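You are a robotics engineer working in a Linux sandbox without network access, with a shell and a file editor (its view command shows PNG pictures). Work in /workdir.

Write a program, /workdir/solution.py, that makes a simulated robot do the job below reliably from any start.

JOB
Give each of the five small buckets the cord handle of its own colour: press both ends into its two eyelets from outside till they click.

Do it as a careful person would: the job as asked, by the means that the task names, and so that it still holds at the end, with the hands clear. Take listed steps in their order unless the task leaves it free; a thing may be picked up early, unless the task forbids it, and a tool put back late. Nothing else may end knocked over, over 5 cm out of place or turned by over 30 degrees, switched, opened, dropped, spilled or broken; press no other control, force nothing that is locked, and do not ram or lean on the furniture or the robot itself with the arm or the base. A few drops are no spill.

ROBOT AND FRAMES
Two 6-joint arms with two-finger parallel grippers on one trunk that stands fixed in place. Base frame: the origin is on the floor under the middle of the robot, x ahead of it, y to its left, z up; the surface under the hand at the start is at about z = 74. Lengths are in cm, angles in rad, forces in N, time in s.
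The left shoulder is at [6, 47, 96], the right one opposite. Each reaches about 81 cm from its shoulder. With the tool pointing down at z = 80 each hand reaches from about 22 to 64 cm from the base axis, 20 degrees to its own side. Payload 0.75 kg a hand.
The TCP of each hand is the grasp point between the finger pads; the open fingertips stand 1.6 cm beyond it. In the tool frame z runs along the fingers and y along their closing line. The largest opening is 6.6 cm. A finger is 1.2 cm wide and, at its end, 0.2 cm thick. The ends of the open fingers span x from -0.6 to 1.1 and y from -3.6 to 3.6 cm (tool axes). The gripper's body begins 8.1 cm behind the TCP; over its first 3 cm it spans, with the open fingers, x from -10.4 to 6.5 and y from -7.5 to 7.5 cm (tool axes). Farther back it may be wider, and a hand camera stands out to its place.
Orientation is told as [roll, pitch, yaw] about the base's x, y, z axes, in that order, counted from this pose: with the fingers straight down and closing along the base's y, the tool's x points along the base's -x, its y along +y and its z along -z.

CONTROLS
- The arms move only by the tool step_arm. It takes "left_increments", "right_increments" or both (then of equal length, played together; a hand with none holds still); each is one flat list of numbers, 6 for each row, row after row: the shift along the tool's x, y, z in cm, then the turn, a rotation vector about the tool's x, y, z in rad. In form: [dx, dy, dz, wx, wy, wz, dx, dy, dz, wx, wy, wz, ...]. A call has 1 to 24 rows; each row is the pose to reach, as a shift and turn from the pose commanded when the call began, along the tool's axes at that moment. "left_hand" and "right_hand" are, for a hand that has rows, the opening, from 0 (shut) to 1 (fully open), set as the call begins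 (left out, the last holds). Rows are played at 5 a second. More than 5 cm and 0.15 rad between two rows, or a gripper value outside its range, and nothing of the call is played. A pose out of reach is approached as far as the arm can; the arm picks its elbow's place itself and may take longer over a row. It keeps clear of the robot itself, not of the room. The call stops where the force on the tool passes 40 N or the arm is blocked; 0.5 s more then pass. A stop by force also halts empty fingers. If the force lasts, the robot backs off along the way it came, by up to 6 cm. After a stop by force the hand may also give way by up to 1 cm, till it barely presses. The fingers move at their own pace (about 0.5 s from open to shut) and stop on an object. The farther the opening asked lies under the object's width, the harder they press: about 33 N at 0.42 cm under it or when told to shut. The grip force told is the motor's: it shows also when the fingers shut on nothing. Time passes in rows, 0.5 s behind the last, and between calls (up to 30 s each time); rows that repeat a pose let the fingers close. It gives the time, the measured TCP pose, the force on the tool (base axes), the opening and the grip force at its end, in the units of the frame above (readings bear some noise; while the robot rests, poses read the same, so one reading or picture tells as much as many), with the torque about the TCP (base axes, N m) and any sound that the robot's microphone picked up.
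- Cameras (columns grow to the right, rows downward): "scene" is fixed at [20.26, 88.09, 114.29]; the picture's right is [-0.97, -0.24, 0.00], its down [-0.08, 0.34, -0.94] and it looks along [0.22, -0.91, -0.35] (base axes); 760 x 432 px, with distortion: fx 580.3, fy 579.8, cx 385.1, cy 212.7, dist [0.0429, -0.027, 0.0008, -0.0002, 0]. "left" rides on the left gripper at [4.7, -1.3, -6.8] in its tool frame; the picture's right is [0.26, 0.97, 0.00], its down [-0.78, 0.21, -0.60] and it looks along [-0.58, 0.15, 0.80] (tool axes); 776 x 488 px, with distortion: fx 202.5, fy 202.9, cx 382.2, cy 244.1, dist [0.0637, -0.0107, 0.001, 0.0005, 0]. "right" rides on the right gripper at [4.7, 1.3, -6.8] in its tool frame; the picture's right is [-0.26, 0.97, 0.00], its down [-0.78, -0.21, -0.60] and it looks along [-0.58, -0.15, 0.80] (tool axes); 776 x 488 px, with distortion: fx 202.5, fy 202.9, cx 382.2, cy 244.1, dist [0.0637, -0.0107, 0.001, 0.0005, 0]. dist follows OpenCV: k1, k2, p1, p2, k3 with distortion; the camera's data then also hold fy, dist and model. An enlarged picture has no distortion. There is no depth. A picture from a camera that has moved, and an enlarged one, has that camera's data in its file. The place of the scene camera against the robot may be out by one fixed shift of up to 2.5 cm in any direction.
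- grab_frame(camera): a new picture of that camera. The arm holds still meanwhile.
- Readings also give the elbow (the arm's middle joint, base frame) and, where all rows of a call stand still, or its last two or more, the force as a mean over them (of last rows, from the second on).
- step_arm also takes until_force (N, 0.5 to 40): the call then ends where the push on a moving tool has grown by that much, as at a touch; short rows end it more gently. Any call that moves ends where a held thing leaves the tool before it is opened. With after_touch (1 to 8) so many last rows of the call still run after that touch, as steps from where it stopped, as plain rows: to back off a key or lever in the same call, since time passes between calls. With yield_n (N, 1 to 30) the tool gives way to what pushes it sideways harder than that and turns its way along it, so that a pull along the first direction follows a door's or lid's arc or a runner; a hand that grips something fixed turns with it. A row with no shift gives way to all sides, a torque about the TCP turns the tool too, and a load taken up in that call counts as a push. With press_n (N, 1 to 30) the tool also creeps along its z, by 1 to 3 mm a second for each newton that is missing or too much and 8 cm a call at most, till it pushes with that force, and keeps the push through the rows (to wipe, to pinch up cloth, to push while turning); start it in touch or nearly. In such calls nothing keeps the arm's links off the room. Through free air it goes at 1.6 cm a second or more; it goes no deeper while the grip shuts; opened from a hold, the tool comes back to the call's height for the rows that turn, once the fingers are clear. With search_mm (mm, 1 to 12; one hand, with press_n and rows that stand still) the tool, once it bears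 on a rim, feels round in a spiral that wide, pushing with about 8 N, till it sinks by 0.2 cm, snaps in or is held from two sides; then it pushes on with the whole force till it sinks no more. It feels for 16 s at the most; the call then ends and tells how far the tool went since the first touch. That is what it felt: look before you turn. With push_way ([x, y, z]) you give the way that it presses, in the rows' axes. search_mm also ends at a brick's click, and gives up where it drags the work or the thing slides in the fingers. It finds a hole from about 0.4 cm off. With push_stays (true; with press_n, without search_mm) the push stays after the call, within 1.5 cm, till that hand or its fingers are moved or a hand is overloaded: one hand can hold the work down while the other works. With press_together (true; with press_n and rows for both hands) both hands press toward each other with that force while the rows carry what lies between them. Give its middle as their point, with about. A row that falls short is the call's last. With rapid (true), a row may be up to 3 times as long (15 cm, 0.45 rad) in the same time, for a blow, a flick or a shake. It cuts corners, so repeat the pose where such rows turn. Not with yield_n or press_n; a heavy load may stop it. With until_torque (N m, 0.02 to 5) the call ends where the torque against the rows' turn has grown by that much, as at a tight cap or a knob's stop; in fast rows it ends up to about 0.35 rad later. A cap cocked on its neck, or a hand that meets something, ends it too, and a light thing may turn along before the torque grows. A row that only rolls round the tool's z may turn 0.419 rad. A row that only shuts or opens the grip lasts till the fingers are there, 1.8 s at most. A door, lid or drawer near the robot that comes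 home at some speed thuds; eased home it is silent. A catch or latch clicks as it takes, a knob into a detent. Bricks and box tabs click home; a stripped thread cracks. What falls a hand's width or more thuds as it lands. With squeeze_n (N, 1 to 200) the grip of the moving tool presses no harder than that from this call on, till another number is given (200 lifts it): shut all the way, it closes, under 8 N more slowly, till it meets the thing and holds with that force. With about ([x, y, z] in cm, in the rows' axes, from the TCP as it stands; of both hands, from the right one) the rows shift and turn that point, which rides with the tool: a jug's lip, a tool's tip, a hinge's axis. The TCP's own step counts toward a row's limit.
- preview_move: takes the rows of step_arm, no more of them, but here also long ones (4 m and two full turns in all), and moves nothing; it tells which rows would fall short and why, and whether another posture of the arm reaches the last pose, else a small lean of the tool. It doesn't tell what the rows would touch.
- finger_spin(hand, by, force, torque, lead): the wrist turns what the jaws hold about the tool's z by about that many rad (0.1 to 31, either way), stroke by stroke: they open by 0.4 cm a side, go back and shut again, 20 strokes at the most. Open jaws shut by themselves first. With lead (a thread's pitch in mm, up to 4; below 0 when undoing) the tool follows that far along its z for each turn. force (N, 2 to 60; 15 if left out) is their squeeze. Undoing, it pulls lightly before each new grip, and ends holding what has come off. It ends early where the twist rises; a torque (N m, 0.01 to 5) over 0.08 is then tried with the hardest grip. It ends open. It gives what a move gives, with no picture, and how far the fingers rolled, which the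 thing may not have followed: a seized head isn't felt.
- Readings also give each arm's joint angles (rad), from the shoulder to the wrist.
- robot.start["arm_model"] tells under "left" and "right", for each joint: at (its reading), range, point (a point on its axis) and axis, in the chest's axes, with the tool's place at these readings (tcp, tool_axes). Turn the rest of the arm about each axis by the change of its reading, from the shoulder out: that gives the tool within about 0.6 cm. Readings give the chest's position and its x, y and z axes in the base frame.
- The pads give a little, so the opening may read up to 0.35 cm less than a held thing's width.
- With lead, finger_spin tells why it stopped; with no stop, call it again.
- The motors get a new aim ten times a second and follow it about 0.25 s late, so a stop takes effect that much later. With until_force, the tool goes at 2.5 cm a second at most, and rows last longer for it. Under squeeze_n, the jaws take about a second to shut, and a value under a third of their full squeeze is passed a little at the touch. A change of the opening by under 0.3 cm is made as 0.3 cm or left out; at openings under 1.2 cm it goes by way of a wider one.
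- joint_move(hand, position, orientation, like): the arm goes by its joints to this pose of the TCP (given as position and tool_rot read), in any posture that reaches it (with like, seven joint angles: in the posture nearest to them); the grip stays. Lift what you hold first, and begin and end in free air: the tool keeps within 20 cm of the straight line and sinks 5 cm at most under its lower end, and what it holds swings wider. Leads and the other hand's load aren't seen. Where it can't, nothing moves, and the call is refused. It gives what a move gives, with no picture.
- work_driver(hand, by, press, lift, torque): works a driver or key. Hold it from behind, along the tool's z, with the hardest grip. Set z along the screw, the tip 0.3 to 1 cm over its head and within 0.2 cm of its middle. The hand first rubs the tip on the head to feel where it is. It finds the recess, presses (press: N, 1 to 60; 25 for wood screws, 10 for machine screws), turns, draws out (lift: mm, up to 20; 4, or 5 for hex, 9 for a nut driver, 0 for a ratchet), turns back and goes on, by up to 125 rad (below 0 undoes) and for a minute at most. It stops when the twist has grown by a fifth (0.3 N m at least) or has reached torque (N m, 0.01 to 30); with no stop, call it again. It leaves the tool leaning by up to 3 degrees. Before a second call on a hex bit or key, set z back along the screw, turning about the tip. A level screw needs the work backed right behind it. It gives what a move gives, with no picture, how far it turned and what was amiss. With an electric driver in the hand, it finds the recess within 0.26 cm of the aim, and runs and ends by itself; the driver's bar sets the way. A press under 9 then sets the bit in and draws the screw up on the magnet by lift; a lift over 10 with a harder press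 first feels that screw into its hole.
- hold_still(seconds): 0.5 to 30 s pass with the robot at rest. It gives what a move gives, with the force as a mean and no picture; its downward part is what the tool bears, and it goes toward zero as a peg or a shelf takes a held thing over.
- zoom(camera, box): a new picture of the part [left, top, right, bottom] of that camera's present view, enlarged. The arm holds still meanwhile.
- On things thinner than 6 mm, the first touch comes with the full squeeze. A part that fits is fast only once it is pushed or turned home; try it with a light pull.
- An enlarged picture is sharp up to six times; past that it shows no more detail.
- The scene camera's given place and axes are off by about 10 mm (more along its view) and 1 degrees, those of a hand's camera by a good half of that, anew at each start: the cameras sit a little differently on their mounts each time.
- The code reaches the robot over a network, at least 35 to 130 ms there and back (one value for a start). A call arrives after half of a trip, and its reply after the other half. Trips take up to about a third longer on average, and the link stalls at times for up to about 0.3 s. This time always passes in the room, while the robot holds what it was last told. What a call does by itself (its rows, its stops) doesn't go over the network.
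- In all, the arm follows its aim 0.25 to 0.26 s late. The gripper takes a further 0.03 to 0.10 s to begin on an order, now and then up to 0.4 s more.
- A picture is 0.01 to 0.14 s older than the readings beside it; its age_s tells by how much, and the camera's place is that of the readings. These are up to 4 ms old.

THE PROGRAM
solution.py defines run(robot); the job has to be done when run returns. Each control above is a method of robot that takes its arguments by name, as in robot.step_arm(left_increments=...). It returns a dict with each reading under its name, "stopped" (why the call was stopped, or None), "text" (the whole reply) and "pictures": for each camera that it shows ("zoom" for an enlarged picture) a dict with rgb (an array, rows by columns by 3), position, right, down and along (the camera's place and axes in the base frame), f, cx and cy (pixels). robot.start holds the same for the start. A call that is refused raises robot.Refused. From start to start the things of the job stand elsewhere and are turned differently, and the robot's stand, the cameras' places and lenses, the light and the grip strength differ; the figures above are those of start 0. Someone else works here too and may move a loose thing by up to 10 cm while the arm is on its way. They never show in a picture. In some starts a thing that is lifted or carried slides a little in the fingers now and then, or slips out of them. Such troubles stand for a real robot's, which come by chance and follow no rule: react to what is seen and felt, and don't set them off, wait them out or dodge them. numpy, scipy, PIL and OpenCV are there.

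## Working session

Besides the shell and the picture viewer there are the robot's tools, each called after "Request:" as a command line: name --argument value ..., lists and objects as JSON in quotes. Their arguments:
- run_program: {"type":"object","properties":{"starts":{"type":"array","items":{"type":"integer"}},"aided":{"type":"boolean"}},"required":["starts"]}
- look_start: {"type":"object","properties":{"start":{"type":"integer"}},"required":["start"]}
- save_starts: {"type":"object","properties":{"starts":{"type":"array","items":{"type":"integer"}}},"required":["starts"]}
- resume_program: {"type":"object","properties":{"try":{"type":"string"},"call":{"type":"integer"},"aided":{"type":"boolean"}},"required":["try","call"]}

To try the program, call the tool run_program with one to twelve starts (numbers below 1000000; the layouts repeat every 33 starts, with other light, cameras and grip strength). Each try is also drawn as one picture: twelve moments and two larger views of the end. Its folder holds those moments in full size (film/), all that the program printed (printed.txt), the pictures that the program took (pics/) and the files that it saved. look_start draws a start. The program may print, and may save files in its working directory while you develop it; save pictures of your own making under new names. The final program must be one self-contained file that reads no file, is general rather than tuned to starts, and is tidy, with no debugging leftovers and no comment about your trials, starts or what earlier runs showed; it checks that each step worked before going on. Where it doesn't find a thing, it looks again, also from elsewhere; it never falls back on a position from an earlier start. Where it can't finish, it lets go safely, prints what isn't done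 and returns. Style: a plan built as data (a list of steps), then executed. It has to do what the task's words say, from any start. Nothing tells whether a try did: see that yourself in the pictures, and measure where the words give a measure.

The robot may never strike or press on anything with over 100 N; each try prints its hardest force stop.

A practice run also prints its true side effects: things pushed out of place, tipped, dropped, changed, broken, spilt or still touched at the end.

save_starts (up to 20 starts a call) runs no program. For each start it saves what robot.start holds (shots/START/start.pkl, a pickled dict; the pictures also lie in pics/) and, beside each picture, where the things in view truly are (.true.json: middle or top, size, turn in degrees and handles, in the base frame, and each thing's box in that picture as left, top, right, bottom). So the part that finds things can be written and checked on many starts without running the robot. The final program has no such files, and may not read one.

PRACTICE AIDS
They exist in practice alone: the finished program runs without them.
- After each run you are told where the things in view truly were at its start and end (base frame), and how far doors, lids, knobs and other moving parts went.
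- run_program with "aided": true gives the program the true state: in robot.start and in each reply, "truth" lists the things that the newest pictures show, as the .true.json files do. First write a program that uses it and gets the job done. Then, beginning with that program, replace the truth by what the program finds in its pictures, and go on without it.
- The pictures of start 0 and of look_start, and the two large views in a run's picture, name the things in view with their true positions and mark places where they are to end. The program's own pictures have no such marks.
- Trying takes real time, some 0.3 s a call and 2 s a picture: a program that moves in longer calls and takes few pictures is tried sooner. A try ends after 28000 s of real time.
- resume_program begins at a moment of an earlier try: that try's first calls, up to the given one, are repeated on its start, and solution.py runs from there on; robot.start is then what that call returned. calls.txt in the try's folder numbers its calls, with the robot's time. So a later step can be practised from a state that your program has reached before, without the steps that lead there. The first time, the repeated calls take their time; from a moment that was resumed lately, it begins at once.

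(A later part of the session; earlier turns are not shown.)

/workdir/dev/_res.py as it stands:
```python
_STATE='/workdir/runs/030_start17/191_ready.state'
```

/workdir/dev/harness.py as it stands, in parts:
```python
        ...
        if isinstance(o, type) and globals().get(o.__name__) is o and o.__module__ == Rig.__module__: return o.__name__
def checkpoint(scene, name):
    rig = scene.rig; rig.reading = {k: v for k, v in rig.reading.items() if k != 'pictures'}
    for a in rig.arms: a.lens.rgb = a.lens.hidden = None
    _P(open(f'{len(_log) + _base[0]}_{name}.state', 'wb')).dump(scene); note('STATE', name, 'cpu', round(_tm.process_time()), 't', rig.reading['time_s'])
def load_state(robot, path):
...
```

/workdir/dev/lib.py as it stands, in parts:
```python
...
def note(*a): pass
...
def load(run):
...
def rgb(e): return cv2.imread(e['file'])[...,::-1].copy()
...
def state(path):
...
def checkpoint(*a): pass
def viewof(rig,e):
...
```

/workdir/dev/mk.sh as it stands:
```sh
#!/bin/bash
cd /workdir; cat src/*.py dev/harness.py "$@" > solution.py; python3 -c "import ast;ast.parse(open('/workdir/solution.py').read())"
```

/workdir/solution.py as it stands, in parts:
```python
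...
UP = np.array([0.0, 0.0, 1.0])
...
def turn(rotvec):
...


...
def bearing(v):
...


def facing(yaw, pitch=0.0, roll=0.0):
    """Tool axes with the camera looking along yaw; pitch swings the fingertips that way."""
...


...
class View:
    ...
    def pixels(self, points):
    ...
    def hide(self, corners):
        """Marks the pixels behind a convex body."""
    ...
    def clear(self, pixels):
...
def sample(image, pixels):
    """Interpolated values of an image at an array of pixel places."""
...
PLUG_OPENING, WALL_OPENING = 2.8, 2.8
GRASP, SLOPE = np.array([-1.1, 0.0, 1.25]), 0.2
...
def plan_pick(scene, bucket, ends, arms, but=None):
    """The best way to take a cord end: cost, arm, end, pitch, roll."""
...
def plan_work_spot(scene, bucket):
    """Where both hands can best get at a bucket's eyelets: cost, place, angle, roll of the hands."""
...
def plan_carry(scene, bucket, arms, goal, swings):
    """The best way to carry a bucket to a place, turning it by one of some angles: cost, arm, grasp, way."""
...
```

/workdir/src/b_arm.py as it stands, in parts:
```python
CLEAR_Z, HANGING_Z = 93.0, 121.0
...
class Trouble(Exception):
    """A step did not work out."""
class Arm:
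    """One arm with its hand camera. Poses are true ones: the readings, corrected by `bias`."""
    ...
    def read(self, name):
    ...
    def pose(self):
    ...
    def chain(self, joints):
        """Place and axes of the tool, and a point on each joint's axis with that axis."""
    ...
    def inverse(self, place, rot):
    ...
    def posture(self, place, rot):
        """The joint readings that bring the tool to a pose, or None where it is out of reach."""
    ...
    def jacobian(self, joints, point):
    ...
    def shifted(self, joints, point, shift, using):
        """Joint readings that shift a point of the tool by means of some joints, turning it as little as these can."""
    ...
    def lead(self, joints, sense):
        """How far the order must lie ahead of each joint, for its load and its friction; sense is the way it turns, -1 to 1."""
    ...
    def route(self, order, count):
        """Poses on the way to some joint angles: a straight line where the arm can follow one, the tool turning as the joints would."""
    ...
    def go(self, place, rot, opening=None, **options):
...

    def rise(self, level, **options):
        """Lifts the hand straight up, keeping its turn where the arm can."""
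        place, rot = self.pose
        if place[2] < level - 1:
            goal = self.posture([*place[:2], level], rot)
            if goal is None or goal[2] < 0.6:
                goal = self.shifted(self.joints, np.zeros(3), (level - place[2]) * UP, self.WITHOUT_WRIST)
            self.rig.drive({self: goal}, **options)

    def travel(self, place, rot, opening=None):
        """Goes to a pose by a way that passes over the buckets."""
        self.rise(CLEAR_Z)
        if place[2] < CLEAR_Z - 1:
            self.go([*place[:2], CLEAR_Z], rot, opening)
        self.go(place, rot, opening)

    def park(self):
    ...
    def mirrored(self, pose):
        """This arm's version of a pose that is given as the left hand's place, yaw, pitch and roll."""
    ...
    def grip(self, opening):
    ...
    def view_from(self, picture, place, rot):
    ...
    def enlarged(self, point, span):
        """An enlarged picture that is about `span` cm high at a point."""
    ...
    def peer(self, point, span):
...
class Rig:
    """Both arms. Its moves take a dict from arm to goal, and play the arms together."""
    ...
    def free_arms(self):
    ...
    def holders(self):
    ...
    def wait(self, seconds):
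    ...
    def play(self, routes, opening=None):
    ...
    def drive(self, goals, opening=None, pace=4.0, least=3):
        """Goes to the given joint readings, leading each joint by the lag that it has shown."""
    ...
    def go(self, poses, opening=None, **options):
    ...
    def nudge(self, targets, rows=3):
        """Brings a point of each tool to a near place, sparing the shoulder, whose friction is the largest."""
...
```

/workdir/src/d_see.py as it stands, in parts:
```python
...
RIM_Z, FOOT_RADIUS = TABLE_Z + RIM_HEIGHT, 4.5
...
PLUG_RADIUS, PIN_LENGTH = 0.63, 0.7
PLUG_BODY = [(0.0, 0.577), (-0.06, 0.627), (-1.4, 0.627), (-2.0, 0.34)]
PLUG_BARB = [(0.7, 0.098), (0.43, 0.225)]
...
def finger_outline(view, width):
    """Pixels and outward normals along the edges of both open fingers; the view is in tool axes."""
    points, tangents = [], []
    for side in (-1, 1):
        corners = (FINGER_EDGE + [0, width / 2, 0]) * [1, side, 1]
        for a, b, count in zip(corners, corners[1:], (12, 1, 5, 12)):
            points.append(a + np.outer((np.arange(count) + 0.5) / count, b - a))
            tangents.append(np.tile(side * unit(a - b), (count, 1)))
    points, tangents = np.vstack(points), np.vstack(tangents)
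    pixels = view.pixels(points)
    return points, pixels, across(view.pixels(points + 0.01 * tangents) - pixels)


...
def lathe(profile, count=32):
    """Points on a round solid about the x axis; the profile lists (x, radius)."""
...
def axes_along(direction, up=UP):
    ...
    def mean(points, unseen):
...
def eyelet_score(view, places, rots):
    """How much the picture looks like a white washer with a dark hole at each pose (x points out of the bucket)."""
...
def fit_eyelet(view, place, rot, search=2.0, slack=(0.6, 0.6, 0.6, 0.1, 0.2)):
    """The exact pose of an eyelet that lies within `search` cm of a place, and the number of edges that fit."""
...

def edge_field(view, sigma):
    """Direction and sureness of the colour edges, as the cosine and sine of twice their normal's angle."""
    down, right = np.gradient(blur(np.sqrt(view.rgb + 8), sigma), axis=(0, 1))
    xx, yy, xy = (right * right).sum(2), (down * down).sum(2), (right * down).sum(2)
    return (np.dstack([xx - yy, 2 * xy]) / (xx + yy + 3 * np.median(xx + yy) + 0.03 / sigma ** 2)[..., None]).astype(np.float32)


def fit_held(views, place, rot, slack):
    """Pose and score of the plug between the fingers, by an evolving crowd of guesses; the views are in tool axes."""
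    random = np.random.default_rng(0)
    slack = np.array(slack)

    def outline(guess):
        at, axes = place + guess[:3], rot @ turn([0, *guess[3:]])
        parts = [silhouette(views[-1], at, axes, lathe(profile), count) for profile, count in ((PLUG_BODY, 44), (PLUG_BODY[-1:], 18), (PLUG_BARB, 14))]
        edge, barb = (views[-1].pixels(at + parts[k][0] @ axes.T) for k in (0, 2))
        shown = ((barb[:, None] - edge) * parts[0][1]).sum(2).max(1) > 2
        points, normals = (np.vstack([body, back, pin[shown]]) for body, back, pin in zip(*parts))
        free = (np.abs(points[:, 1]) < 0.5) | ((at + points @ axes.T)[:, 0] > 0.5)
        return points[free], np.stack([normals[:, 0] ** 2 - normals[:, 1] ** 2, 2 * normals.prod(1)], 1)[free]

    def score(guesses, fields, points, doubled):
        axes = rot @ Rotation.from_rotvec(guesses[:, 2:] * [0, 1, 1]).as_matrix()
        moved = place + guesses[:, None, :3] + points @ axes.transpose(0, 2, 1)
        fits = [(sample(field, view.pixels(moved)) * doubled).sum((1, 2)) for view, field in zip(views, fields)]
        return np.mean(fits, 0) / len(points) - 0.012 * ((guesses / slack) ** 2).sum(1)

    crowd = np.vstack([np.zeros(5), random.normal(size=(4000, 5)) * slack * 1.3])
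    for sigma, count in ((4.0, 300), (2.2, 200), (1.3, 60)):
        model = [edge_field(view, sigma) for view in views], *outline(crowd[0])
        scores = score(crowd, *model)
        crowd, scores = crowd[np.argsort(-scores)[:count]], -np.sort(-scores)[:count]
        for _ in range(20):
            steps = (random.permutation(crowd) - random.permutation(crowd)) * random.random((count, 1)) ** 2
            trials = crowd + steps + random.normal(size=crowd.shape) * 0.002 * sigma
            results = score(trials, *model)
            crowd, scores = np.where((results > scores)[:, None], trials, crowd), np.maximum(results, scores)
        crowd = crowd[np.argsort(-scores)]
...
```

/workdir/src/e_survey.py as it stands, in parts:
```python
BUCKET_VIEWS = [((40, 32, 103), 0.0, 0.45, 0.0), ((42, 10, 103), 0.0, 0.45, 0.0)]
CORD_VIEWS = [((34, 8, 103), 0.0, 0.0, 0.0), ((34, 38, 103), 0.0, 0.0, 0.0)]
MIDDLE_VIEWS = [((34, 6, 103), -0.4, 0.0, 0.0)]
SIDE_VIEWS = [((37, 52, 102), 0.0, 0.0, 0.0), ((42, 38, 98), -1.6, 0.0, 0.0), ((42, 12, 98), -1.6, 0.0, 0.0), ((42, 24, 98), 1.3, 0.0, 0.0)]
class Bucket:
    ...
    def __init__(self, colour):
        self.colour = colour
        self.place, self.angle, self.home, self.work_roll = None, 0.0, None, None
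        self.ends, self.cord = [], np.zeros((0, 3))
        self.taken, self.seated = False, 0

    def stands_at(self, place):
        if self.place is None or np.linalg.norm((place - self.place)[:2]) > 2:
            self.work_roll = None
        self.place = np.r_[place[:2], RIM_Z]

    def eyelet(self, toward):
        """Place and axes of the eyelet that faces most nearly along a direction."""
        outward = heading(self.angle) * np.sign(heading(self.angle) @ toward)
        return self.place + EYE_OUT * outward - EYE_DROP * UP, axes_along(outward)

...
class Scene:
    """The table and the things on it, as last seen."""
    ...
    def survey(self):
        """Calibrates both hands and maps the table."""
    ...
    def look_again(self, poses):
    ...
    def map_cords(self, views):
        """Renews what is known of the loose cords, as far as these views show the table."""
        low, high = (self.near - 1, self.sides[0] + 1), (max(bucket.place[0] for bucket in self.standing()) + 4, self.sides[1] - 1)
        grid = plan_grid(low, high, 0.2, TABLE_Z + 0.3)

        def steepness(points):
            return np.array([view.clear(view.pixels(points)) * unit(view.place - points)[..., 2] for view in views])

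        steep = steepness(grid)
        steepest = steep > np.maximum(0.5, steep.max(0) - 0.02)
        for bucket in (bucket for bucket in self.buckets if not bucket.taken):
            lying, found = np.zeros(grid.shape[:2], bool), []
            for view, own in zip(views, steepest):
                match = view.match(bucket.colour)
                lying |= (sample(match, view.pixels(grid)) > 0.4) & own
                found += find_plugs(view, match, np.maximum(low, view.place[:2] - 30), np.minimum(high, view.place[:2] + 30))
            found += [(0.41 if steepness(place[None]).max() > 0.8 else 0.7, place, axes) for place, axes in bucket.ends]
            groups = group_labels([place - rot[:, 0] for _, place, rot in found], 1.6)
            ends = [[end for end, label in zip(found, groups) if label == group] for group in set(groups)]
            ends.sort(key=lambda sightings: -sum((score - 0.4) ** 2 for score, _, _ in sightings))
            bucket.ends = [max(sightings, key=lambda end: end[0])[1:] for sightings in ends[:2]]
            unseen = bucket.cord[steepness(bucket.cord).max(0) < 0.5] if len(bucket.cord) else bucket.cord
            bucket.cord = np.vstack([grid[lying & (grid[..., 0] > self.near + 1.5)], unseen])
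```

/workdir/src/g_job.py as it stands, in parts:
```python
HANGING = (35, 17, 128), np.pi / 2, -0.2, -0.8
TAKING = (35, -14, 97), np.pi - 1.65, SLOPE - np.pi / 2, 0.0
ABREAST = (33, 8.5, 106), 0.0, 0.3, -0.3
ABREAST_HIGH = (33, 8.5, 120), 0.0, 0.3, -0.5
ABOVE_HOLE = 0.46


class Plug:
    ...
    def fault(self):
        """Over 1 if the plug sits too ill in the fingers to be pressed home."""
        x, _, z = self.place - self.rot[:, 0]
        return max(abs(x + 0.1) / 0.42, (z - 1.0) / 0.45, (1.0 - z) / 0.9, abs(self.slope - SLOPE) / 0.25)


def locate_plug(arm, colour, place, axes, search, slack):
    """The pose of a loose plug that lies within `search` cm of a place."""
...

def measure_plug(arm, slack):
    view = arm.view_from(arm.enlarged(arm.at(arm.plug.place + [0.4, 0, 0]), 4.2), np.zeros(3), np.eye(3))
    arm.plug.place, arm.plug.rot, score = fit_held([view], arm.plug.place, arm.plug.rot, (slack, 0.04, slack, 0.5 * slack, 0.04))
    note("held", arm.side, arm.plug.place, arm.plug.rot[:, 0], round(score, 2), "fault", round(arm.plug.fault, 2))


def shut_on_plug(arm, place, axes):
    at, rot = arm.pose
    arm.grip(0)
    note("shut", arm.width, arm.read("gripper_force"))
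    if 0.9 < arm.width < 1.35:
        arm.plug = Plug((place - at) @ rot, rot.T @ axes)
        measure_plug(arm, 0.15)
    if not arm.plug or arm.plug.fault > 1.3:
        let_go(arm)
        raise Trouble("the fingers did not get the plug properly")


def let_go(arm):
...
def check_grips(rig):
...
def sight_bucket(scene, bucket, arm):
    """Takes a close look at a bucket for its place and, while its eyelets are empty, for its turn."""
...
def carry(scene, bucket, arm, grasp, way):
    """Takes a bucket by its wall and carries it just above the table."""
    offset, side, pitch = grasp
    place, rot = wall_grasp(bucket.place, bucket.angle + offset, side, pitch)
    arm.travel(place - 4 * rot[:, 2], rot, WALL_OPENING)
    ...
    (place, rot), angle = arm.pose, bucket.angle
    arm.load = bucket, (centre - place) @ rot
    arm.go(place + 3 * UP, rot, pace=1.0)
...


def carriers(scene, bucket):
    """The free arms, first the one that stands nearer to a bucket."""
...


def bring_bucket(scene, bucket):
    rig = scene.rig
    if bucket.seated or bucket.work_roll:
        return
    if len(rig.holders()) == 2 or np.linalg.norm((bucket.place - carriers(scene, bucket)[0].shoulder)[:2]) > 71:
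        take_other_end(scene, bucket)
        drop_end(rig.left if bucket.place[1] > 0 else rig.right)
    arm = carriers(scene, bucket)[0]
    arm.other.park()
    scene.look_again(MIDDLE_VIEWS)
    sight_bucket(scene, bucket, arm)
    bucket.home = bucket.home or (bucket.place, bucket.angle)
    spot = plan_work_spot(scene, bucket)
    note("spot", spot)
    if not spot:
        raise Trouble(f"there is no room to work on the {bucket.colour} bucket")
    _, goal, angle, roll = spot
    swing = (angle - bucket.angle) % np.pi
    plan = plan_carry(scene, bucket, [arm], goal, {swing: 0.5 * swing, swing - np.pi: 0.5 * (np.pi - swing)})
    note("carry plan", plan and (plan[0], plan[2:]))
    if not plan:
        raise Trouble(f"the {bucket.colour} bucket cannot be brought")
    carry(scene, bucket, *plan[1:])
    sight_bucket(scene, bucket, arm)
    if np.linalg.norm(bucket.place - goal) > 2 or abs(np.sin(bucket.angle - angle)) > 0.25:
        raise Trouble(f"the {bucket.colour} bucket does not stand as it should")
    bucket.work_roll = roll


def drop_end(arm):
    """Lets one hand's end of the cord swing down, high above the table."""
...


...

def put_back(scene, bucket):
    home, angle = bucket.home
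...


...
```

View /workdir/dev/m.jpg

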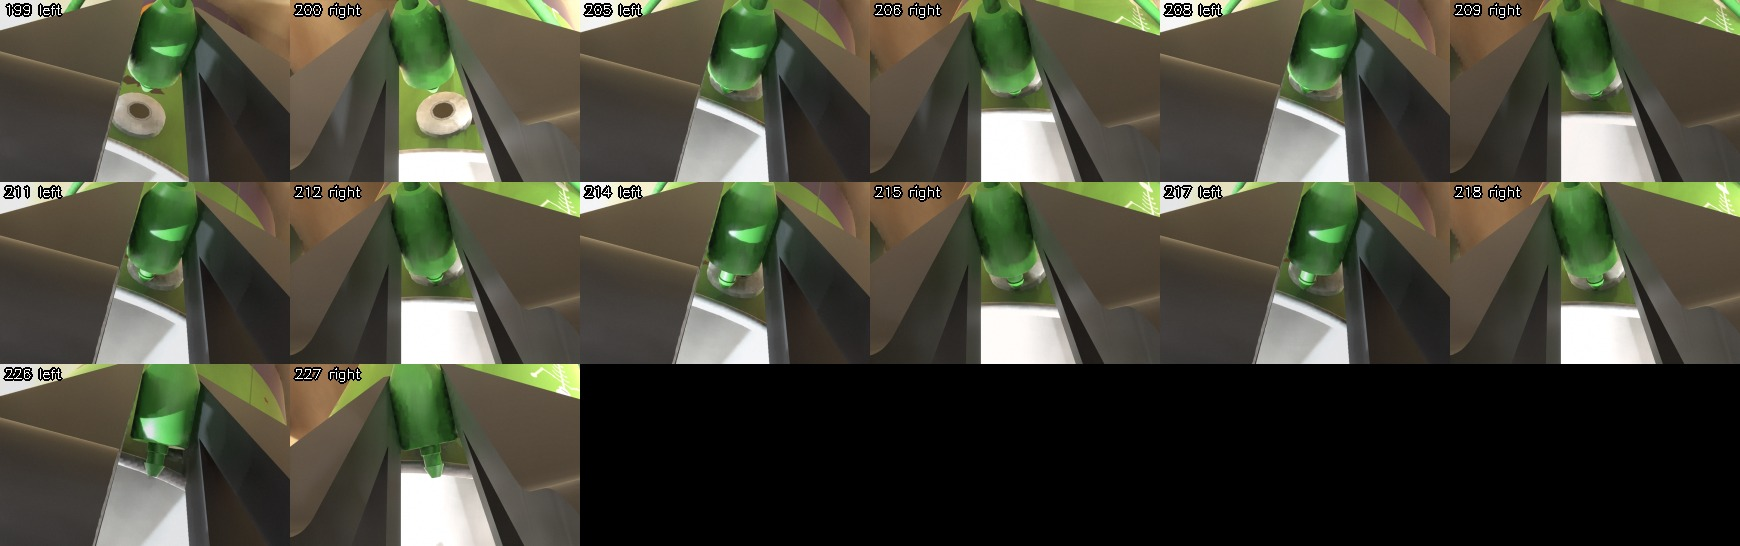

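```bash
cd /workdir && python3 - <<'E'
s=open('src/g_job.py').read()
a=s.index('def drop_end(arm):')
head=s[:a].replace('ABOVE_HOLE = 0.46\n','')
tail='''def hold_abreast(rig, pose=ABREAST):
    """Brings both hands, with the cord between them, side by side over the table."""
    low = {arm: arm.pose for arm in rig.arms if arm.pose[0][2] < CLEAR_Z}
    if low:
        rig.drive({arm: arm.raised(CLEAR_Z + 6) for arm in low}, pace=2.0)
    rig.go({arm: arm.mirrored(pose) for arm in rig.arms}, pace=2.5)


def drop_end(arm):
    """Lets one hand's end of the cord swing down, high above the table."""
    hold_abreast(arm.rig, ABREAST_HIGH)
    let_go(arm)
    arm.rig.wait(1.5)


def take_hanging_end(arm, colour):
    rig = arm.rig
    place, rot = arm.mirrored(TAKING)
    arm.rise(place[2] + 1)
    rig.go({arm: (place - 10 * rot[:, 2], rot), arm.other: arm.other.mirrored(HANGING)}, pace=3.0)
    arm.grip(Arm.WIDE)
    rig.wait(2.5)
    check_grips(rig)
    place, axes = locate_plug(arm, colour, place - UP, axes_along(-UP, rot[:, 2]), 4.5, (1.0, 1.0, 1.0, 0.15, 0.15))
    for back, search in ((3.5, 1.5), (0.0, 0.8)):
        rot = axes_along(-axes[:, 0], rot[:, 2]) @ turn([0, -SLOPE, 0])
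        arm.go(place - rot @ (GRASP + [0, 0, back - 0.1]), rot, 3.4, least=5)
        place, axes = locate_plug(arm, colour, place, axes, search, (0.6, 0.6, 0.6, 0.08, 0.08))
    for _ in range(3):
        if (np.abs((place - arm.at(GRASP - [0, 0, 0.1])) @ arm.pose[1]) < [0.16, 0.4, 0.2]).all():
            break
        rig.nudge({arm: (GRASP - [0, 0, 0.1], place)})
        place, axes = locate_plug(arm, colour, place, axes, 0.6, (0.4, 0.4, 0.4, 0.05, 0.05))
    shut_on_plug(arm, place, axes)
    hold_abreast(rig)
    check_grips(rig)


def take_both_ends(scene, bucket):
    """Gets a plug into each hand, and takes anew one that sits badly."""
    rig = scene.rig
    if bucket.seated == 2:
        return
    for allowed in (0.7, 0.9, 1.1, 1.3):
        for arm in rig.free_arms():
            take_hanging_end(arm, bucket.colour)
        loose = [arm for arm in rig.arms if not arm.plug.seated]
        for arm in loose:
            measure_plug(arm)
        worst = max(loose, key=lambda arm: arm.plug.fault)
        if worst.plug.fault < allowed:
            return
        drop_end(worst)
    raise Trouble("the plugs keep sitting badly in the fingers")


def eyelet_view(arm, place, span):
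    view = arm.peer(place, span)
    at, rot = arm.pose
    view.hide(at + (arm.plug.place + 1.06 * lathe(PLUG_BODY + PLUG_BARB, 12) @ arm.plug.rot.T) @ rot.T)
    return view


def sight_eyelet(arm, place, axes, search):
    """The pose of the open eyelet before a held plug, or None."""
    view = eyelet_view(arm, place, 3.0 + 1.8 * search)
    place, axes, edges = fit_eyelet(view, place, axes, search, (0.3 * min(search, 2) + 0.05,) * 3 + (0.03, 0.02 + 0.05 * search))
    score = eyelet_score(view, place[None], axes)[0]
    note("eyelet", arm.side, place, axes[:, 0], edges, round(score, 2), "rel", (place - arm.at(arm.plug.tip)) @ axes)
    return (place, axes_along(axes[:, 0] * [1, 1, 0])) if edges >= 15 and score > 0.35 else None


def come_round(rig, eyes, roll, back, height):
    """Takes each loose pin to the robot's side of its eyelet, so that the cord hangs clear of the bucket."""
    poses = {}
    for arm, (place, axes) in eyes.items():
        rot = facing(bearing(-axes[:, 0]), SLOPE, roll)
        offset = [-PIN_LENGTH, 0, height * (height > 12)] if arm.plug.seated else [1.4, arm.sign * back, height]
        poses[arm] = place + axes @ offset - rot @ arm.plug.tip, rot
    rig.go(poses, pace=2.0)
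    check_grips(rig)


def find_eyelets(rig, bucket, eyes, roll):
    """Each hand looks for its eyelet over the edge of its fingers."""
    unseen = [arm for arm in rig.arms if not arm.plug.seated]
    for height, search in ((8.0, 2.4), (11.0, 4.0)):
        if unseen:
            come_round(rig, eyes, roll, 7.0, height)
        for arm in list(unseen):
            eye = sight_eyelet(arm, *eyes[arm], search)
            if eye:
                eyes[arm] = eye
                unseen.remove(arm)
    if not bucket.seated:
        bucket.stands_at((eyes[rig.left][0] + eyes[rig.right][0]) / 2)
        bucket.angle = bearing(eyes[rig.left][1][:, 0] - eyes[rig.right][1][:, 0])
        if unseen or not bucket.is_at_spot():
            bucket.spot = None
    if unseen or not bucket.spot:
        raise Trouble(f"the {bucket.colour} bucket has left its place")
    come_round(rig, eyes, roll, 6.5, 1.5)


def line_up(arm, place, axes, roll, gap):
    """Joint readings with the pin before an eyelet, from which it goes in straight while the shoulder rests."""
    rot = facing(bearing(-axes[:, 0]), np.clip(arm.plug.slope, 0.05, 0.45), roll)
    joints = arm.posture(place - rot @ arm.plug.tip, rot)
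    if joints is None:
        raise Trouble(f"the {arm.side} hand cannot reach its eyelet")
    return arm.shifted(joints, arm.plug.tip, gap * axes[:, 0], Arm.WITHOUT_SHOULDER)


def pin_offset(arm, place, axes):
    return (arm.at(arm.plug.tip) - place) @ axes


def aim_pins(rig, eyes, roll):
    """Brings each loose pin close before its hole."""
    arms = [arm for arm in rig.arms if not arm.plug.seated]
    for _ in range(2):
        rig.drive({arm: line_up(arm, *eyes[arm], roll, 1.4) for arm in arms}, pace=1.0, least=5)
        for arm in arms:
            eyes[arm] = sight_eyelet(arm, *eyes[arm], 1.0) or eyes[arm]
        if all(np.linalg.norm(pin_offset(arm, *eyes[arm]) - [1.4, 0, 0]) < 0.7 for arm in arms):
            break
    for arm in arms:
        measure_plug(arm)
        if arm.plug.fault > 1.3:
            raise Trouble(f"the plug has shifted in the {arm.side} hand")
    for gap in (1.0, 0.7, 0.4, 0.25, 0.25, 0.25, 0.25, 0.25):
        astray = [arm for arm in arms if (np.abs(pin_offset(arm, *eyes[arm]) - [gap, 0, 0]) > [0.1, 0.07, 0.08]).any()]
        if astray:
            rig.nudge({arm: (arm.plug.tip, eyes[arm][0] + gap * eyes[arm][1][:, 0]) for arm in astray})
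        for arm in arms if gap == 0.7 else ():
            eyes[arm] = sight_eyelet(arm, *eyes[arm], 0.3) or eyes[arm]


def enter_holes(rig, eyes):
    """Both pins go in at the same moment, for one alone would fling the light bucket aside. Tells whether both are in."""
    arms, routes = [arm for arm in rig.arms if not arm.plug.seated], {}
    mode = int(_tm.time() * 1000) % 3; before = [pin_offset(arm, *eyes[arm]) for arm in arms]
    for arm in arms:
        place, axes = eyes[arm]
        start = arm.inverse(*arm.aim)
        goal = arm.shifted(arm.joints, arm.plug.tip, place - 0.35 * axes[:, 0] - arm.at(arm.plug.tip), Arm.WITHOUT_SHOULDER)
        order = goal + arm.trim + arm.lead(goal, 0.8 * np.tanh((goal - arm.joints) / 0.003))
        routes[arm] = [arm.chain(start + part * (order - start))[:2] for part in ((0.25, 0.5, 0.75, 1), (1, 1), (1.8, 1, 1))[mode]]
    rig.play(routes)
    inside = []
    for arm in arms:
        axes = eyes[arm][1]
        place = arm.at(arm.plug.tip) + 0.2 * axes[:, 0]
        inside.append(washer_around(eyelet_view(arm, place, 4.0), place, axes))
    note("ENTER", mode, inside, before, [pin_offset(arm, *eyes[arm]) for arm in arms])
    return all(inside)


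def squeeze(rig, eyes, most):
    """Presses the plugs toward each other with growing force till they click, then eases off. Returns the clicks."""
    base = {arm: arm.inverse(*arm.aim) for arm in rig.arms}
    lean = {arm: -arm.GIVE * (eyes[arm][1][:, 0] @ arm.jacobian(arm.joints, arm.plug.tip)[:3]) for arm in rig.arms}
    wanted, rig.heard = sum(not arm.plug.seated for arm in rig.arms), ""
    for force in (7, 12, *range(15, most + 1, 2)):
        rig.play({arm: arm.route(base[arm] + force * lean[arm], 3) for arm in rig.arms})
        note("squeeze", force, [(pin_offset(arm, *eyes[arm]).round(2), (arm.read("contact_force") @ eyes[arm][1]).round()) for arm in rig.arms])
        if rig.heard.count("snap") >= wanted:
            break
    rig.play({arm: arm.route(base[arm] + 6 * lean[arm], 4) for arm in rig.arms})
    return min(rig.heard.count("snap"), wanted)


def back_off(rig, eyes, distance):
    """Draws the loose pins back."""
    rig.nudge({arm: (arm.plug.tip, arm.at(arm.plug.tip) + distance * eyes[arm][1][:, 0]) for arm in rig.arms if not arm.plug.seated}, rows=5)


def press_ends_in(scene, bucket):
    rig = scene.rig
    if bucket.seated == 2:
        return
    eyes = {arm: bucket.eyelet([0, arm.sign, 0]) for arm in rig.arms}
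    roll = bucket.spot[2]
    come_round(rig, eyes, roll, 6.0, 15.0)
    for _ in range(6):
        find_eyelets(rig, bucket, eyes, roll)
        checkpoint(scene, "ready")
        aim_pins(rig, eyes, roll)
        if enter_holes(rig, eyes):
            clicks = squeeze(rig, eyes, min(21 + 2 * bucket.squeezes, 27))
            note("RESULT", bucket.colour, clicks)
            bucket.seated, bucket.squeezes = bucket.seated + clicks, bucket.squeezes + 1
            if bucket.seated == 2:
                return
            if clicks:
                back_off(rig, eyes, 0.8)
                free = [arm for arm in rig.arms if sight_eyelet(arm, arm.at(arm.plug.tip) - 1.1 * eyes[arm][1][:, 0], eyes[arm][1], 1.0)]
                if len(free) != 1:
                    raise Trouble("it is not clear which plug has clicked")
                free[0].other.plug.seated = True
        back_off(rig, eyes, 1.6)
    raise Trouble(f"the {bucket.colour} cord's pins keep missing the holes")


def release_ends(scene, bucket):
    rig = scene.rig
    arms = rig.holders()
    for arm in arms:
        arm.plug = None
    if arms:
        rig.play({arm: [arm.aim] * 4 for arm in arms}, PLUG_OPENING)
        rig.go({arm: (arm.at([1.0, 0, -5]), arm.pose[1]) for arm in arms}, pace=1.5)
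        rig.go({arm: (arm.at([6.0, 0, -7]), arm.pose[1]) for arm in arms})


'''
rest=s[s.index('def put_back('):s.index('STEPS =')]
rest+='''def recover(scene, bucket):
    """Brings the hands into a known state after a trouble, and looks at the table again."""
    rig = scene.rig
    rig.wait(0.5)
    for arm in rig.arms:
        if arm.load is not None:
            set_down(arm)
        if arm.plug and arm.width < 0.75:
            let_go(arm)
    if len(rig.holders()) == 2:
        hold_abreast(rig)
    else:
        bucket.taken = bool(rig.holders() or bucket.seated)
        for arm in rig.free_arms() + rig.holders():
            arm.park()
        scene.look_again(BUCKET_VIEWS + CORD_VIEWS + (SIDE_VIEWS if bucket.troubles > 1 else []))


STEPS = [pick_cord, bring_bucket, take_both_ends, press_ends_in, release_ends, put_back]


def make_plan(scene):
    def difficulty(bucket):
        plan = bucket.place is not None and plan_pick(scene, bucket, bucket.ends, scene.rig.arms)
        return plan[0] + 0.2 * abs(plan[2][0][1]) if plan else np.inf

    return [(step, bucket) for bucket in sorted(scene.buckets, key=difficulty) for step in STEPS]


def execute(scene, plan):
    while plan:
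        step, bucket = plan.pop(0)
        checkpoint(scene, bucket.colour + "_" + step.__name__, [(step, bucket)] + plan)
        try:
            step(scene, bucket)
        except (Trouble, scene.rig.robot.Refused) as trouble:
            note("TROUBLE", bucket.colour, step.__name__, trouble)
            bucket.troubles += 1
            others = [entry for entry in plan if entry[1] is not bucket]
            again = [(step, bucket) for step in STEPS]
            if bucket.troubles > 5:
                if scene.rig.holders():
                    return
                plan = others
            elif scene.rig.holders() or bucket.troubles % 2:
                plan = [(recover, bucket)] + again + others
            else:
                plan = [(recover, bucket)] + others + again
'''
head=head.replace('''def measure_plug(arm, slack):
    view = arm.view_from(arm.enlarged(arm.at(arm.plug.place + [0.4, 0, 0]), 4.2), np.zeros(3), np.eye(3))
    arm.plug.place, arm.plug.rot, score = fit_held([view], arm.plug.place, arm.plug.rot, (slack, 0.04, slack, 0.5 * slack, 0.04))
''','''def measure_plug(arm):
    """Looks how the plug sits in the fingers now; it may have slid or pivoted."""
    plug = arm.plug
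    view = arm.view_from(arm.enlarged(arm.at(plug.place + [0.4, 0, 0]), 4.2), np.zeros(3), np.eye(3))
    place, rot, score = fit_held(view, plug.place, plug.rot, (0.08, 0.04, 0.08, 0.05, 0.04))
    for slope in (-0.5, -0.25, 0.0, 0.2, 0.45) if score < 0.58 else ():
        axes = axes_along([-np.cos(slope), 0, np.sin(slope)], -UP)
        fit = fit_held(view, np.array([0, 0, 1.1]) + 1.1 * axes[:, 0], axes, (0.3, 0.04, 0.25, 0.12, 0.04))
        if fit[2] - 0.06 > score:
            place, rot, score = fit[0], fit[1], fit[2] - 0.06
    plug.place, plug.rot = place, rot
''').replace('measure_plug(arm, 0.15)','measure_plug(arm)').replace('arm.plug.fault > 1.3','arm.plug.fault > 2.5')
head=head.replace('''        return max(abs(x + 0.1) / 0.42, (z - 1.0) / 0.45, (1.0 - z) / 0.9, abs(self.slope - SLOPE) / 0.25)''','''        return max(abs(x + 0.15) / 0.42, (z - 1.0) / 0.4, (1.0 - z) / 0.8, abs(self.slope - SLOPE) / 0.18)''')
a=head.index('def bring_bucket(')
head=head[:a]+'''def bring_bucket(scene, bucket):
    rig = scene.rig
    if bucket.seated or bucket.is_at_spot():
        return
    for arm in rig.free_arms():
        if np.linalg.norm((bucket.place - arm.shoulder)[:2]) > 71 or bucket.troubles > 1 and arm.sign * bucket.place[1] < 0:
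            take_hanging_end(arm, bucket.colour)
    if not rig.free_arms():
        drop_end(rig.left if bucket.place[1] > 0 else rig.right)
    arm = rig.free_arms()[0]
    scene.look_again(MIDDLE_VIEWS)
    sight_bucket(scene, bucket, arm)
    bucket.home = bucket.home or (bucket.place, bucket.angle)
    spot = plan_work_spot(scene, bucket)
    note("spot", spot)
    if not spot:
        raise Trouble(f"there is no room to work on the {bucket.colour} bucket")
    bucket.spot = goal, angle, _ = spot[1:]
    swing = (angle - bucket.angle) % np.pi
    plan = plan_carry(scene, bucket, [arm], goal, {swing: 0.5 * swing, swing - np.pi: 0.5 * (np.pi - swing)})
    note("carry plan", plan and (plan[0], plan[2:]))
    if not plan:
        raise Trouble(f"the {bucket.colour} bucket cannot be brought")
    carry(scene, bucket, *plan[1:])
    sight_bucket(scene, bucket, arm)
    if not bucket.is_at_spot():
        raise Trouble(f"the {bucket.colour} bucket does not stand as it should")


'''
a=head.index('def carriers('); b=head.index('def bring_bucket(')
head=head[:a]+head[b:]
a=head.index('    arm.load = bucket,'); b=head.index('def bring_bucket(')
head=head[:a]+'''    arm.load = place[2]
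    arm.go(place + 3 * UP, rot, pace=1.0)
    for goal, swing in way:
        if arm.width < 0.04:
            raise Trouble(f"the {bucket.colour} bucket has slipped from the fingers")
        spin = turn(swing * UP)
        arm.go(np.r_[goal[:2], centre[2] + 3] + spin @ (place - centre), spin @ rot, pace=1.8)
        bucket.stands_at(goal)
        bucket.angle = angle + swing
    set_down(arm)


def set_down(arm):
    """Lowers a carried bucket to the height at which it was taken, and lets go."""
    (place, rot), level, arm.load = arm.pose, arm.load, None
    if arm.width > 0.04:
        arm.go([*place[:2], level + 0.1], rot, pace=0.6)
    arm.grip(WALL_OPENING)
    arm.go(arm.at([0, 0, -4]), rot, pace=1.5)


'''+head[b:]
open('src/g_job.py','w').write(head+tail+rest)

s=open('src/e_survey.py').read()
s=s.replace('self.place, self.angle, self.home, self.work_roll = None, 0.0, None, None','self.place, self.angle, self.home, self.spot = None, 0.0, None, None')
s=s.replace('self.taken, self.seated = False, 0','self.taken, self.seated, self.squeezes, self.troubles = False, 0, 0, 0')
s=s.replace('''        if self.place is None or np.linalg.norm((place - self.place)[:2]) > 2:
            self.work_roll = None
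        self.place = np.r_[place[:2], RIM_Z]
''','''        self.place = np.r_[place[:2], RIM_Z]

    def is_at_spot(self):
        """Whether it stands where its cord is to be pressed in."""
        return bool(self.spot) and np.linalg.norm(self.place - self.spot[0]) < 2.8 and abs(np.sin(self.angle - self.spot[1])) < 0.36
''')
s=s.replace('''            found += [(0.41''','''            found = [end for end in found if bucket.colour != "black" or (end[1] - end[2][:, 0])[0] > self.near + 1.2]
            found += [(0.41''')
open('src/e_survey.py','w').write(s)

s=open('src/b_arm.py').read()
a=s.index('    def rise(self'); b=s.index('    def travel(')
s=s[:a]+'''    def raised(self, level):
        """Joint readings with the hand straight above its place, keeping its turn where the arm can."""
        place, rot = self.pose
        goal = self.posture([*place[:2], level], rot)
        if goal is None or goal[2] < 0.6:
            return self.shifted(self.joints, np.zeros(3), (level - place[2]) * UP, self.WITHOUT_WRIST)
        return goal

    def rise(self, level, **options):
        if self.pose[0][2] < level - 1:
            self.rig.drive({self: self.raised(level)}, **options)

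'''+s[b:]
open('src/b_arm.py','w').write(s)

s=open('src/d_see.py').read()
s=s.replace('def fit_held(views,','def fit_held(view,').replace('views[-1]','view').replace('the views are in tool axes','the view is in tool axes')
s=s.replace('''    def score(guesses, fields, points, doubled):''','''    def score(guesses, field, points, doubled):''')
s=s.replace('''        fits = [(sample(field, view.pixels(moved)) * doubled).sum((1, 2)) for view, field in zip(views, fields)]
        return np.mean(fits, 0) / len(points) - ''','''        return (sample(field, view.pixels(moved)) * doubled).sum(2).mean(1) - ''').replace('[edge_field(view, sigma) for view in views],','edge_field(view, sigma),')
s=s.replace('''


def edge_field''','''

def washer_around(view, place, rot):
    """Whether what shows of an eyelet beside a plug is centred on a place."""
    sideways, upward = np.meshgrid(np.arange(-1.3, 1.31, 0.05), np.arange(-0.35, 0.36, 0.05))
    offsets = np.stack([0 * upward, sideways, upward], -1).reshape(-1, 1, 3)
    inner, outer = (view.pixels(place + (offsets + lathe([ring], 48)) @ rot.T) for ring in ((0, 0.62), (-0.2, 0.9)))
    face, wall = sample(view.white, inner), sample(view.white, outer)
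    scores = (np.clip((face - wall) / (0.25 * face + 0.5), -1, 1) * view.clear(inner) * view.clear(outer)).sum(1)
    best = offsets[scores.argmax(), 0]
    note("washer", best, scores.max())
    return bool(scores.max() > 3 and abs(best[1]) < 0.26)


def edge_field''')
open('src/d_see.py','w').write(s)

s=open('dev/harness.py').read()
s=s.replace("def checkpoint(scene, name):","def checkpoint(scene, name, plan=None):\n    if plan: scene.plan = [(f.__name__, b) for f, b in plan]")
open('dev/harness.py','w').write(s)
E
cat > dev/e9.py <<'E'
def _main(robot):
    cv2.setNumThreads(1)
    if '_STATE' in globals():
        scene=load_state(robot,_STATE); plan=[(globals()[f],b) for f,b in scene.plan][:globals().get('_N',999)]
    else:
        scene=Scene(Rig(robot)); scene.survey(); plan=make_plan(scene)
    execute(scene,plan); note('END',[(b.colour,b.seated,b.troubles) for b in scene.buckets]); checkpoint(scene,'end')
E
dev/mk.sh dev/e9.py; python3 -m pyflakes solution.py 2>/dev/null | head
cd dev; cat > t22.py <<'E'
from lib import *
import lib,time
lib.note=lambda *a:print('  ',*a)
for run,st,ids in (('030_start1','/*_ready.state',(105,106)),('030_start17','/19*_ready.state',(206,207)),('029_start0','/*_ready.state',(104,105)),('030_start17','/8*_ready.state',(100,101)),('030_start17','/30*_ready.state',(316,317))):
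    d=load(run); P={e['i']:e for e in d['pics']}; sc=state(run+st)
    for i in ids:
        v,a=viewof(sc.rig,P[i]); a.peer=lambda *k:v; ax=axes_along(-(a.pose[1]@a.plug.rot[:,0])*[1,1,0]); p=a.at(a.plug.tip)+.2*ax[:,0]
        print(run,i,washer_around(eyelet_view(a,p,4),p,ax))
run='030_start0'; d=load(run); P={e['i']:e for e in d['pics']}; sc=state(run+'/*_ready.state')
for i in (43,81,89):
    v,a=viewof(sc.rig,P[i]); a.enlarged=lambda *k:dict(P[i]['pic'],rgb=rgb(P[i])); t=time.time(); measure_plug(a); print(time.time()-t)
E
OMP_NUM_THREADS=1 python3 t22.py
```

```text
   washer [0.   0.   0.25] 19.599201
030_start1 105 True
   washer [-0.    0.45 -0.1 ] 9.08959
030_start1 106 False
   washer [0.   0.15 0.25] 14.366838
030_start17 206 True
   washer [0.   1.15 0.2 ] 6.288766
030_start17 207 False
   washer [0.   0.15 0.25] 18.072613
029_start0 104 True
   washer [0.   0.05 0.25] 22.119308
029_start0 105 True
   washer [ 0.  -0.1  0.2] 18.800709
030_start17 100 True
   washer [ 0.   -0.15  0.25] 20.20543
030_start17 101 True
   washer [ 0.  -0.1  0.2] 21.162743
030_start17 316 True
   washer [ 0.   -0.1   0.15] 21.0
030_start17 317 True
   held right [-1.217  0.014  1.064] [-0.997  0.016 -0.075] 0.63 fault 1.53
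0.9353797435760498
   held right [-1.261 -0.006  1.074] [-0.993 -0.009 -0.121] 0.68 fault 1.78
0.16242361068725586
   held right [-1.268 -0.027  1.106] [-0.992 -0.007 -0.125] 0.5 fault 1.81
0.983696699142456
```

```bash
cd /workdir; ls; wc -l src/*.py dev/*.py; cat dev/mk.sh; cat dev/e9.py; cat dev/harness.py; cat dev/lg.sh; cat dev/res.py
```

```text
dev
pics
runs
shots
solution.py
src
start0
    44 src/a_head.py
   279 src/b_arm.py
    79 src/c_view.py
   356 src/d_see.py
   168 src/e_survey.py
   145 src/f_plan.py
   491 src/g_job.py
     1 dev/_res.py
    32 dev/base.py
     5 dev/crop.py
    24 dev/e1.py
     5 dev/e10.py
    13 dev/e11.py
    14 dev/e12.py
    30 dev/e2.py
    15 dev/e3.py
    20 dev/e4.py
    20 dev/e5.py
     2 dev/e6.py
    15 dev/e7.py
    33 dev/e8.py
     7 dev/e9.py
    45 dev/harness.py
     9 dev/jl.py
    89 dev/lib.py
    10 dev/mont.py
     5 dev/res.py
     7 dev/show.py
    16 dev/t1.py
    22 dev/t10.py
    18 dev/t11.py
    11 dev/t12.py
     8 dev/t13.py
    28 dev/t14.py
    11 dev/t15.py
    10 dev/t16.py
    25 dev/t17.py
    10 dev/t18.py
    17 dev/t19.py
     4 dev/t2.py
    18 dev/t20.py
     8 dev/t21.py
    11 dev/t22.py
    43 dev/t3.py
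    16 dev/t4.py
    37 dev/t5.py
    21 dev/t6.py
    54 dev/t7.py
     5 dev/t8.py
    53 dev/t9.py
    10 dev/tile.py
  2419 total
#!/bin/bash
cd /workdir; cat src/*.py dev/harness.py "$@" > solution.py; python3 -c "import ast;ast.parse(open('/workdir/solution.py').read())"
def _main(robot):
    cv2.setNumThreads(1)
    if '_STATE' in globals():
        scene=load_state(robot,_STATE); plan=[(globals()[f],b) for f,b in scene.plan][:globals().get('_N',999)]
    else:
        scene=Scene(Rig(robot)); scene.survey(); plan=make_plan(scene)
    execute(scene,plan); note('END',[(b.colour,b.seated,b.troubles) for b in scene.buckets]); checkpoint(scene,'end')

# ---- development harness (not part of the final program) ----
import pickle as _pk, os as _os, traceback as _tb, time as _tm
np.set_printoptions(suppress=True, linewidth=200, precision=3)
_log = []
_logf = [None]; _base = [0]
def note(*a):
    if _logf[0] is None: _logf[0] = open('log.txt', 'w')
    print(f'[{len(_log) + _base[0]}]', ' '.join(map(str, a)).replace('array', '').replace('np.float64', ''), file=_logf[0], flush=True)
class _Spy:
    def __init__(s, robot):
        s._r = robot; s.start = robot.start; s.Refused = robot.Refused
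    def __getattr__(s, name):
        f = getattr(s._r, name)
        def call(**k):
            r = f(**k)
            e = {a: b for a, b in r.items() if a != 'pictures'}
            e['call'] = name; e['args'] = k
            for c, p in r.get('pictures', {}).items():
                e['pic'] = {a: b for a, b in p.items() if a != 'rgb'}
                e['npic'] = sum('pic' in x for x in _log)
            _log.append(e)
            return r
        return call
def run(robot):
    try:
        _main(_Spy(robot))
    except Exception:
        note(_tb.format_exc()); print(_tb.format_exc()[-600:])
    finally:
        _pk.dump(dict(start={a: b for a, b in robot.start.items() if a != 'pictures'}, log=_log, base=_base[0]), open('log.pkl', 'wb'))
class _P(_pk.Pickler):
    def persistent_id(s, o):
        if isinstance(o, _Spy): return 'robot'
        if isinstance(o, type) and globals().get(o.__name__) is o and o.__module__ == Rig.__module__: return o.__name__
def checkpoint(scene, name, plan=None):
    if plan: scene.plan = [(f.__name__, b) for f, b in plan]
    rig = scene.rig; rig.reading = {k: v for k, v in rig.reading.items() if k != 'pictures'}
    for a in rig.arms: a.lens.rgb = a.lens.hidden = None
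    _P(open(f'{len(_log) + _base[0]}_{name}.state', 'wb')).dump(scene); note('STATE', name, 'cpu', round(_tm.process_time()), 't', rig.reading['time_s'])
def load_state(robot, path):
    class U(_pk.Unpickler):
        def persistent_load(s, i): return robot if i == 'robot' else globals()[i]
    _base[0] = int(_os.path.basename(path).split('_')[0])
    return U(open(path, 'rb')).load()
#!/bin/bash
# lg.sh RUN from to [all]
awk -v a=$2 -v b=$3 '{n=substr($1,2)+0; if ($1 ~ /^\[/ && n>=a && n<=b) print}' /workdir/runs/$1/log.txt | ( [ -z "$4" ] && grep -v "  to " || cat ) | sed -E 's/ +/ /g; s/\[ /[/g; s/ \]/]/g; s/([0-9]\.[0-9][0-9])[0-9]+/\1/g; s/[()]//g' | cut -c1-190
import sys,glob,os
# res.py RUNGLOB STATEGLOB  -> builds solution.py that resumes there
f=sorted(glob.glob(f'/workdir/runs/{sys.argv[1]}/{sys.argv[2]}.state'),key=lambda f:int(os.path.basename(f).split('_')[0]))[0]
open('/workdir/dev/_res.py','w').write(f'_STATE={f!r}\n')
os.system('/workdir/dev/mk.sh dev/_res.py '+sys.argv[3]); print(f)
```

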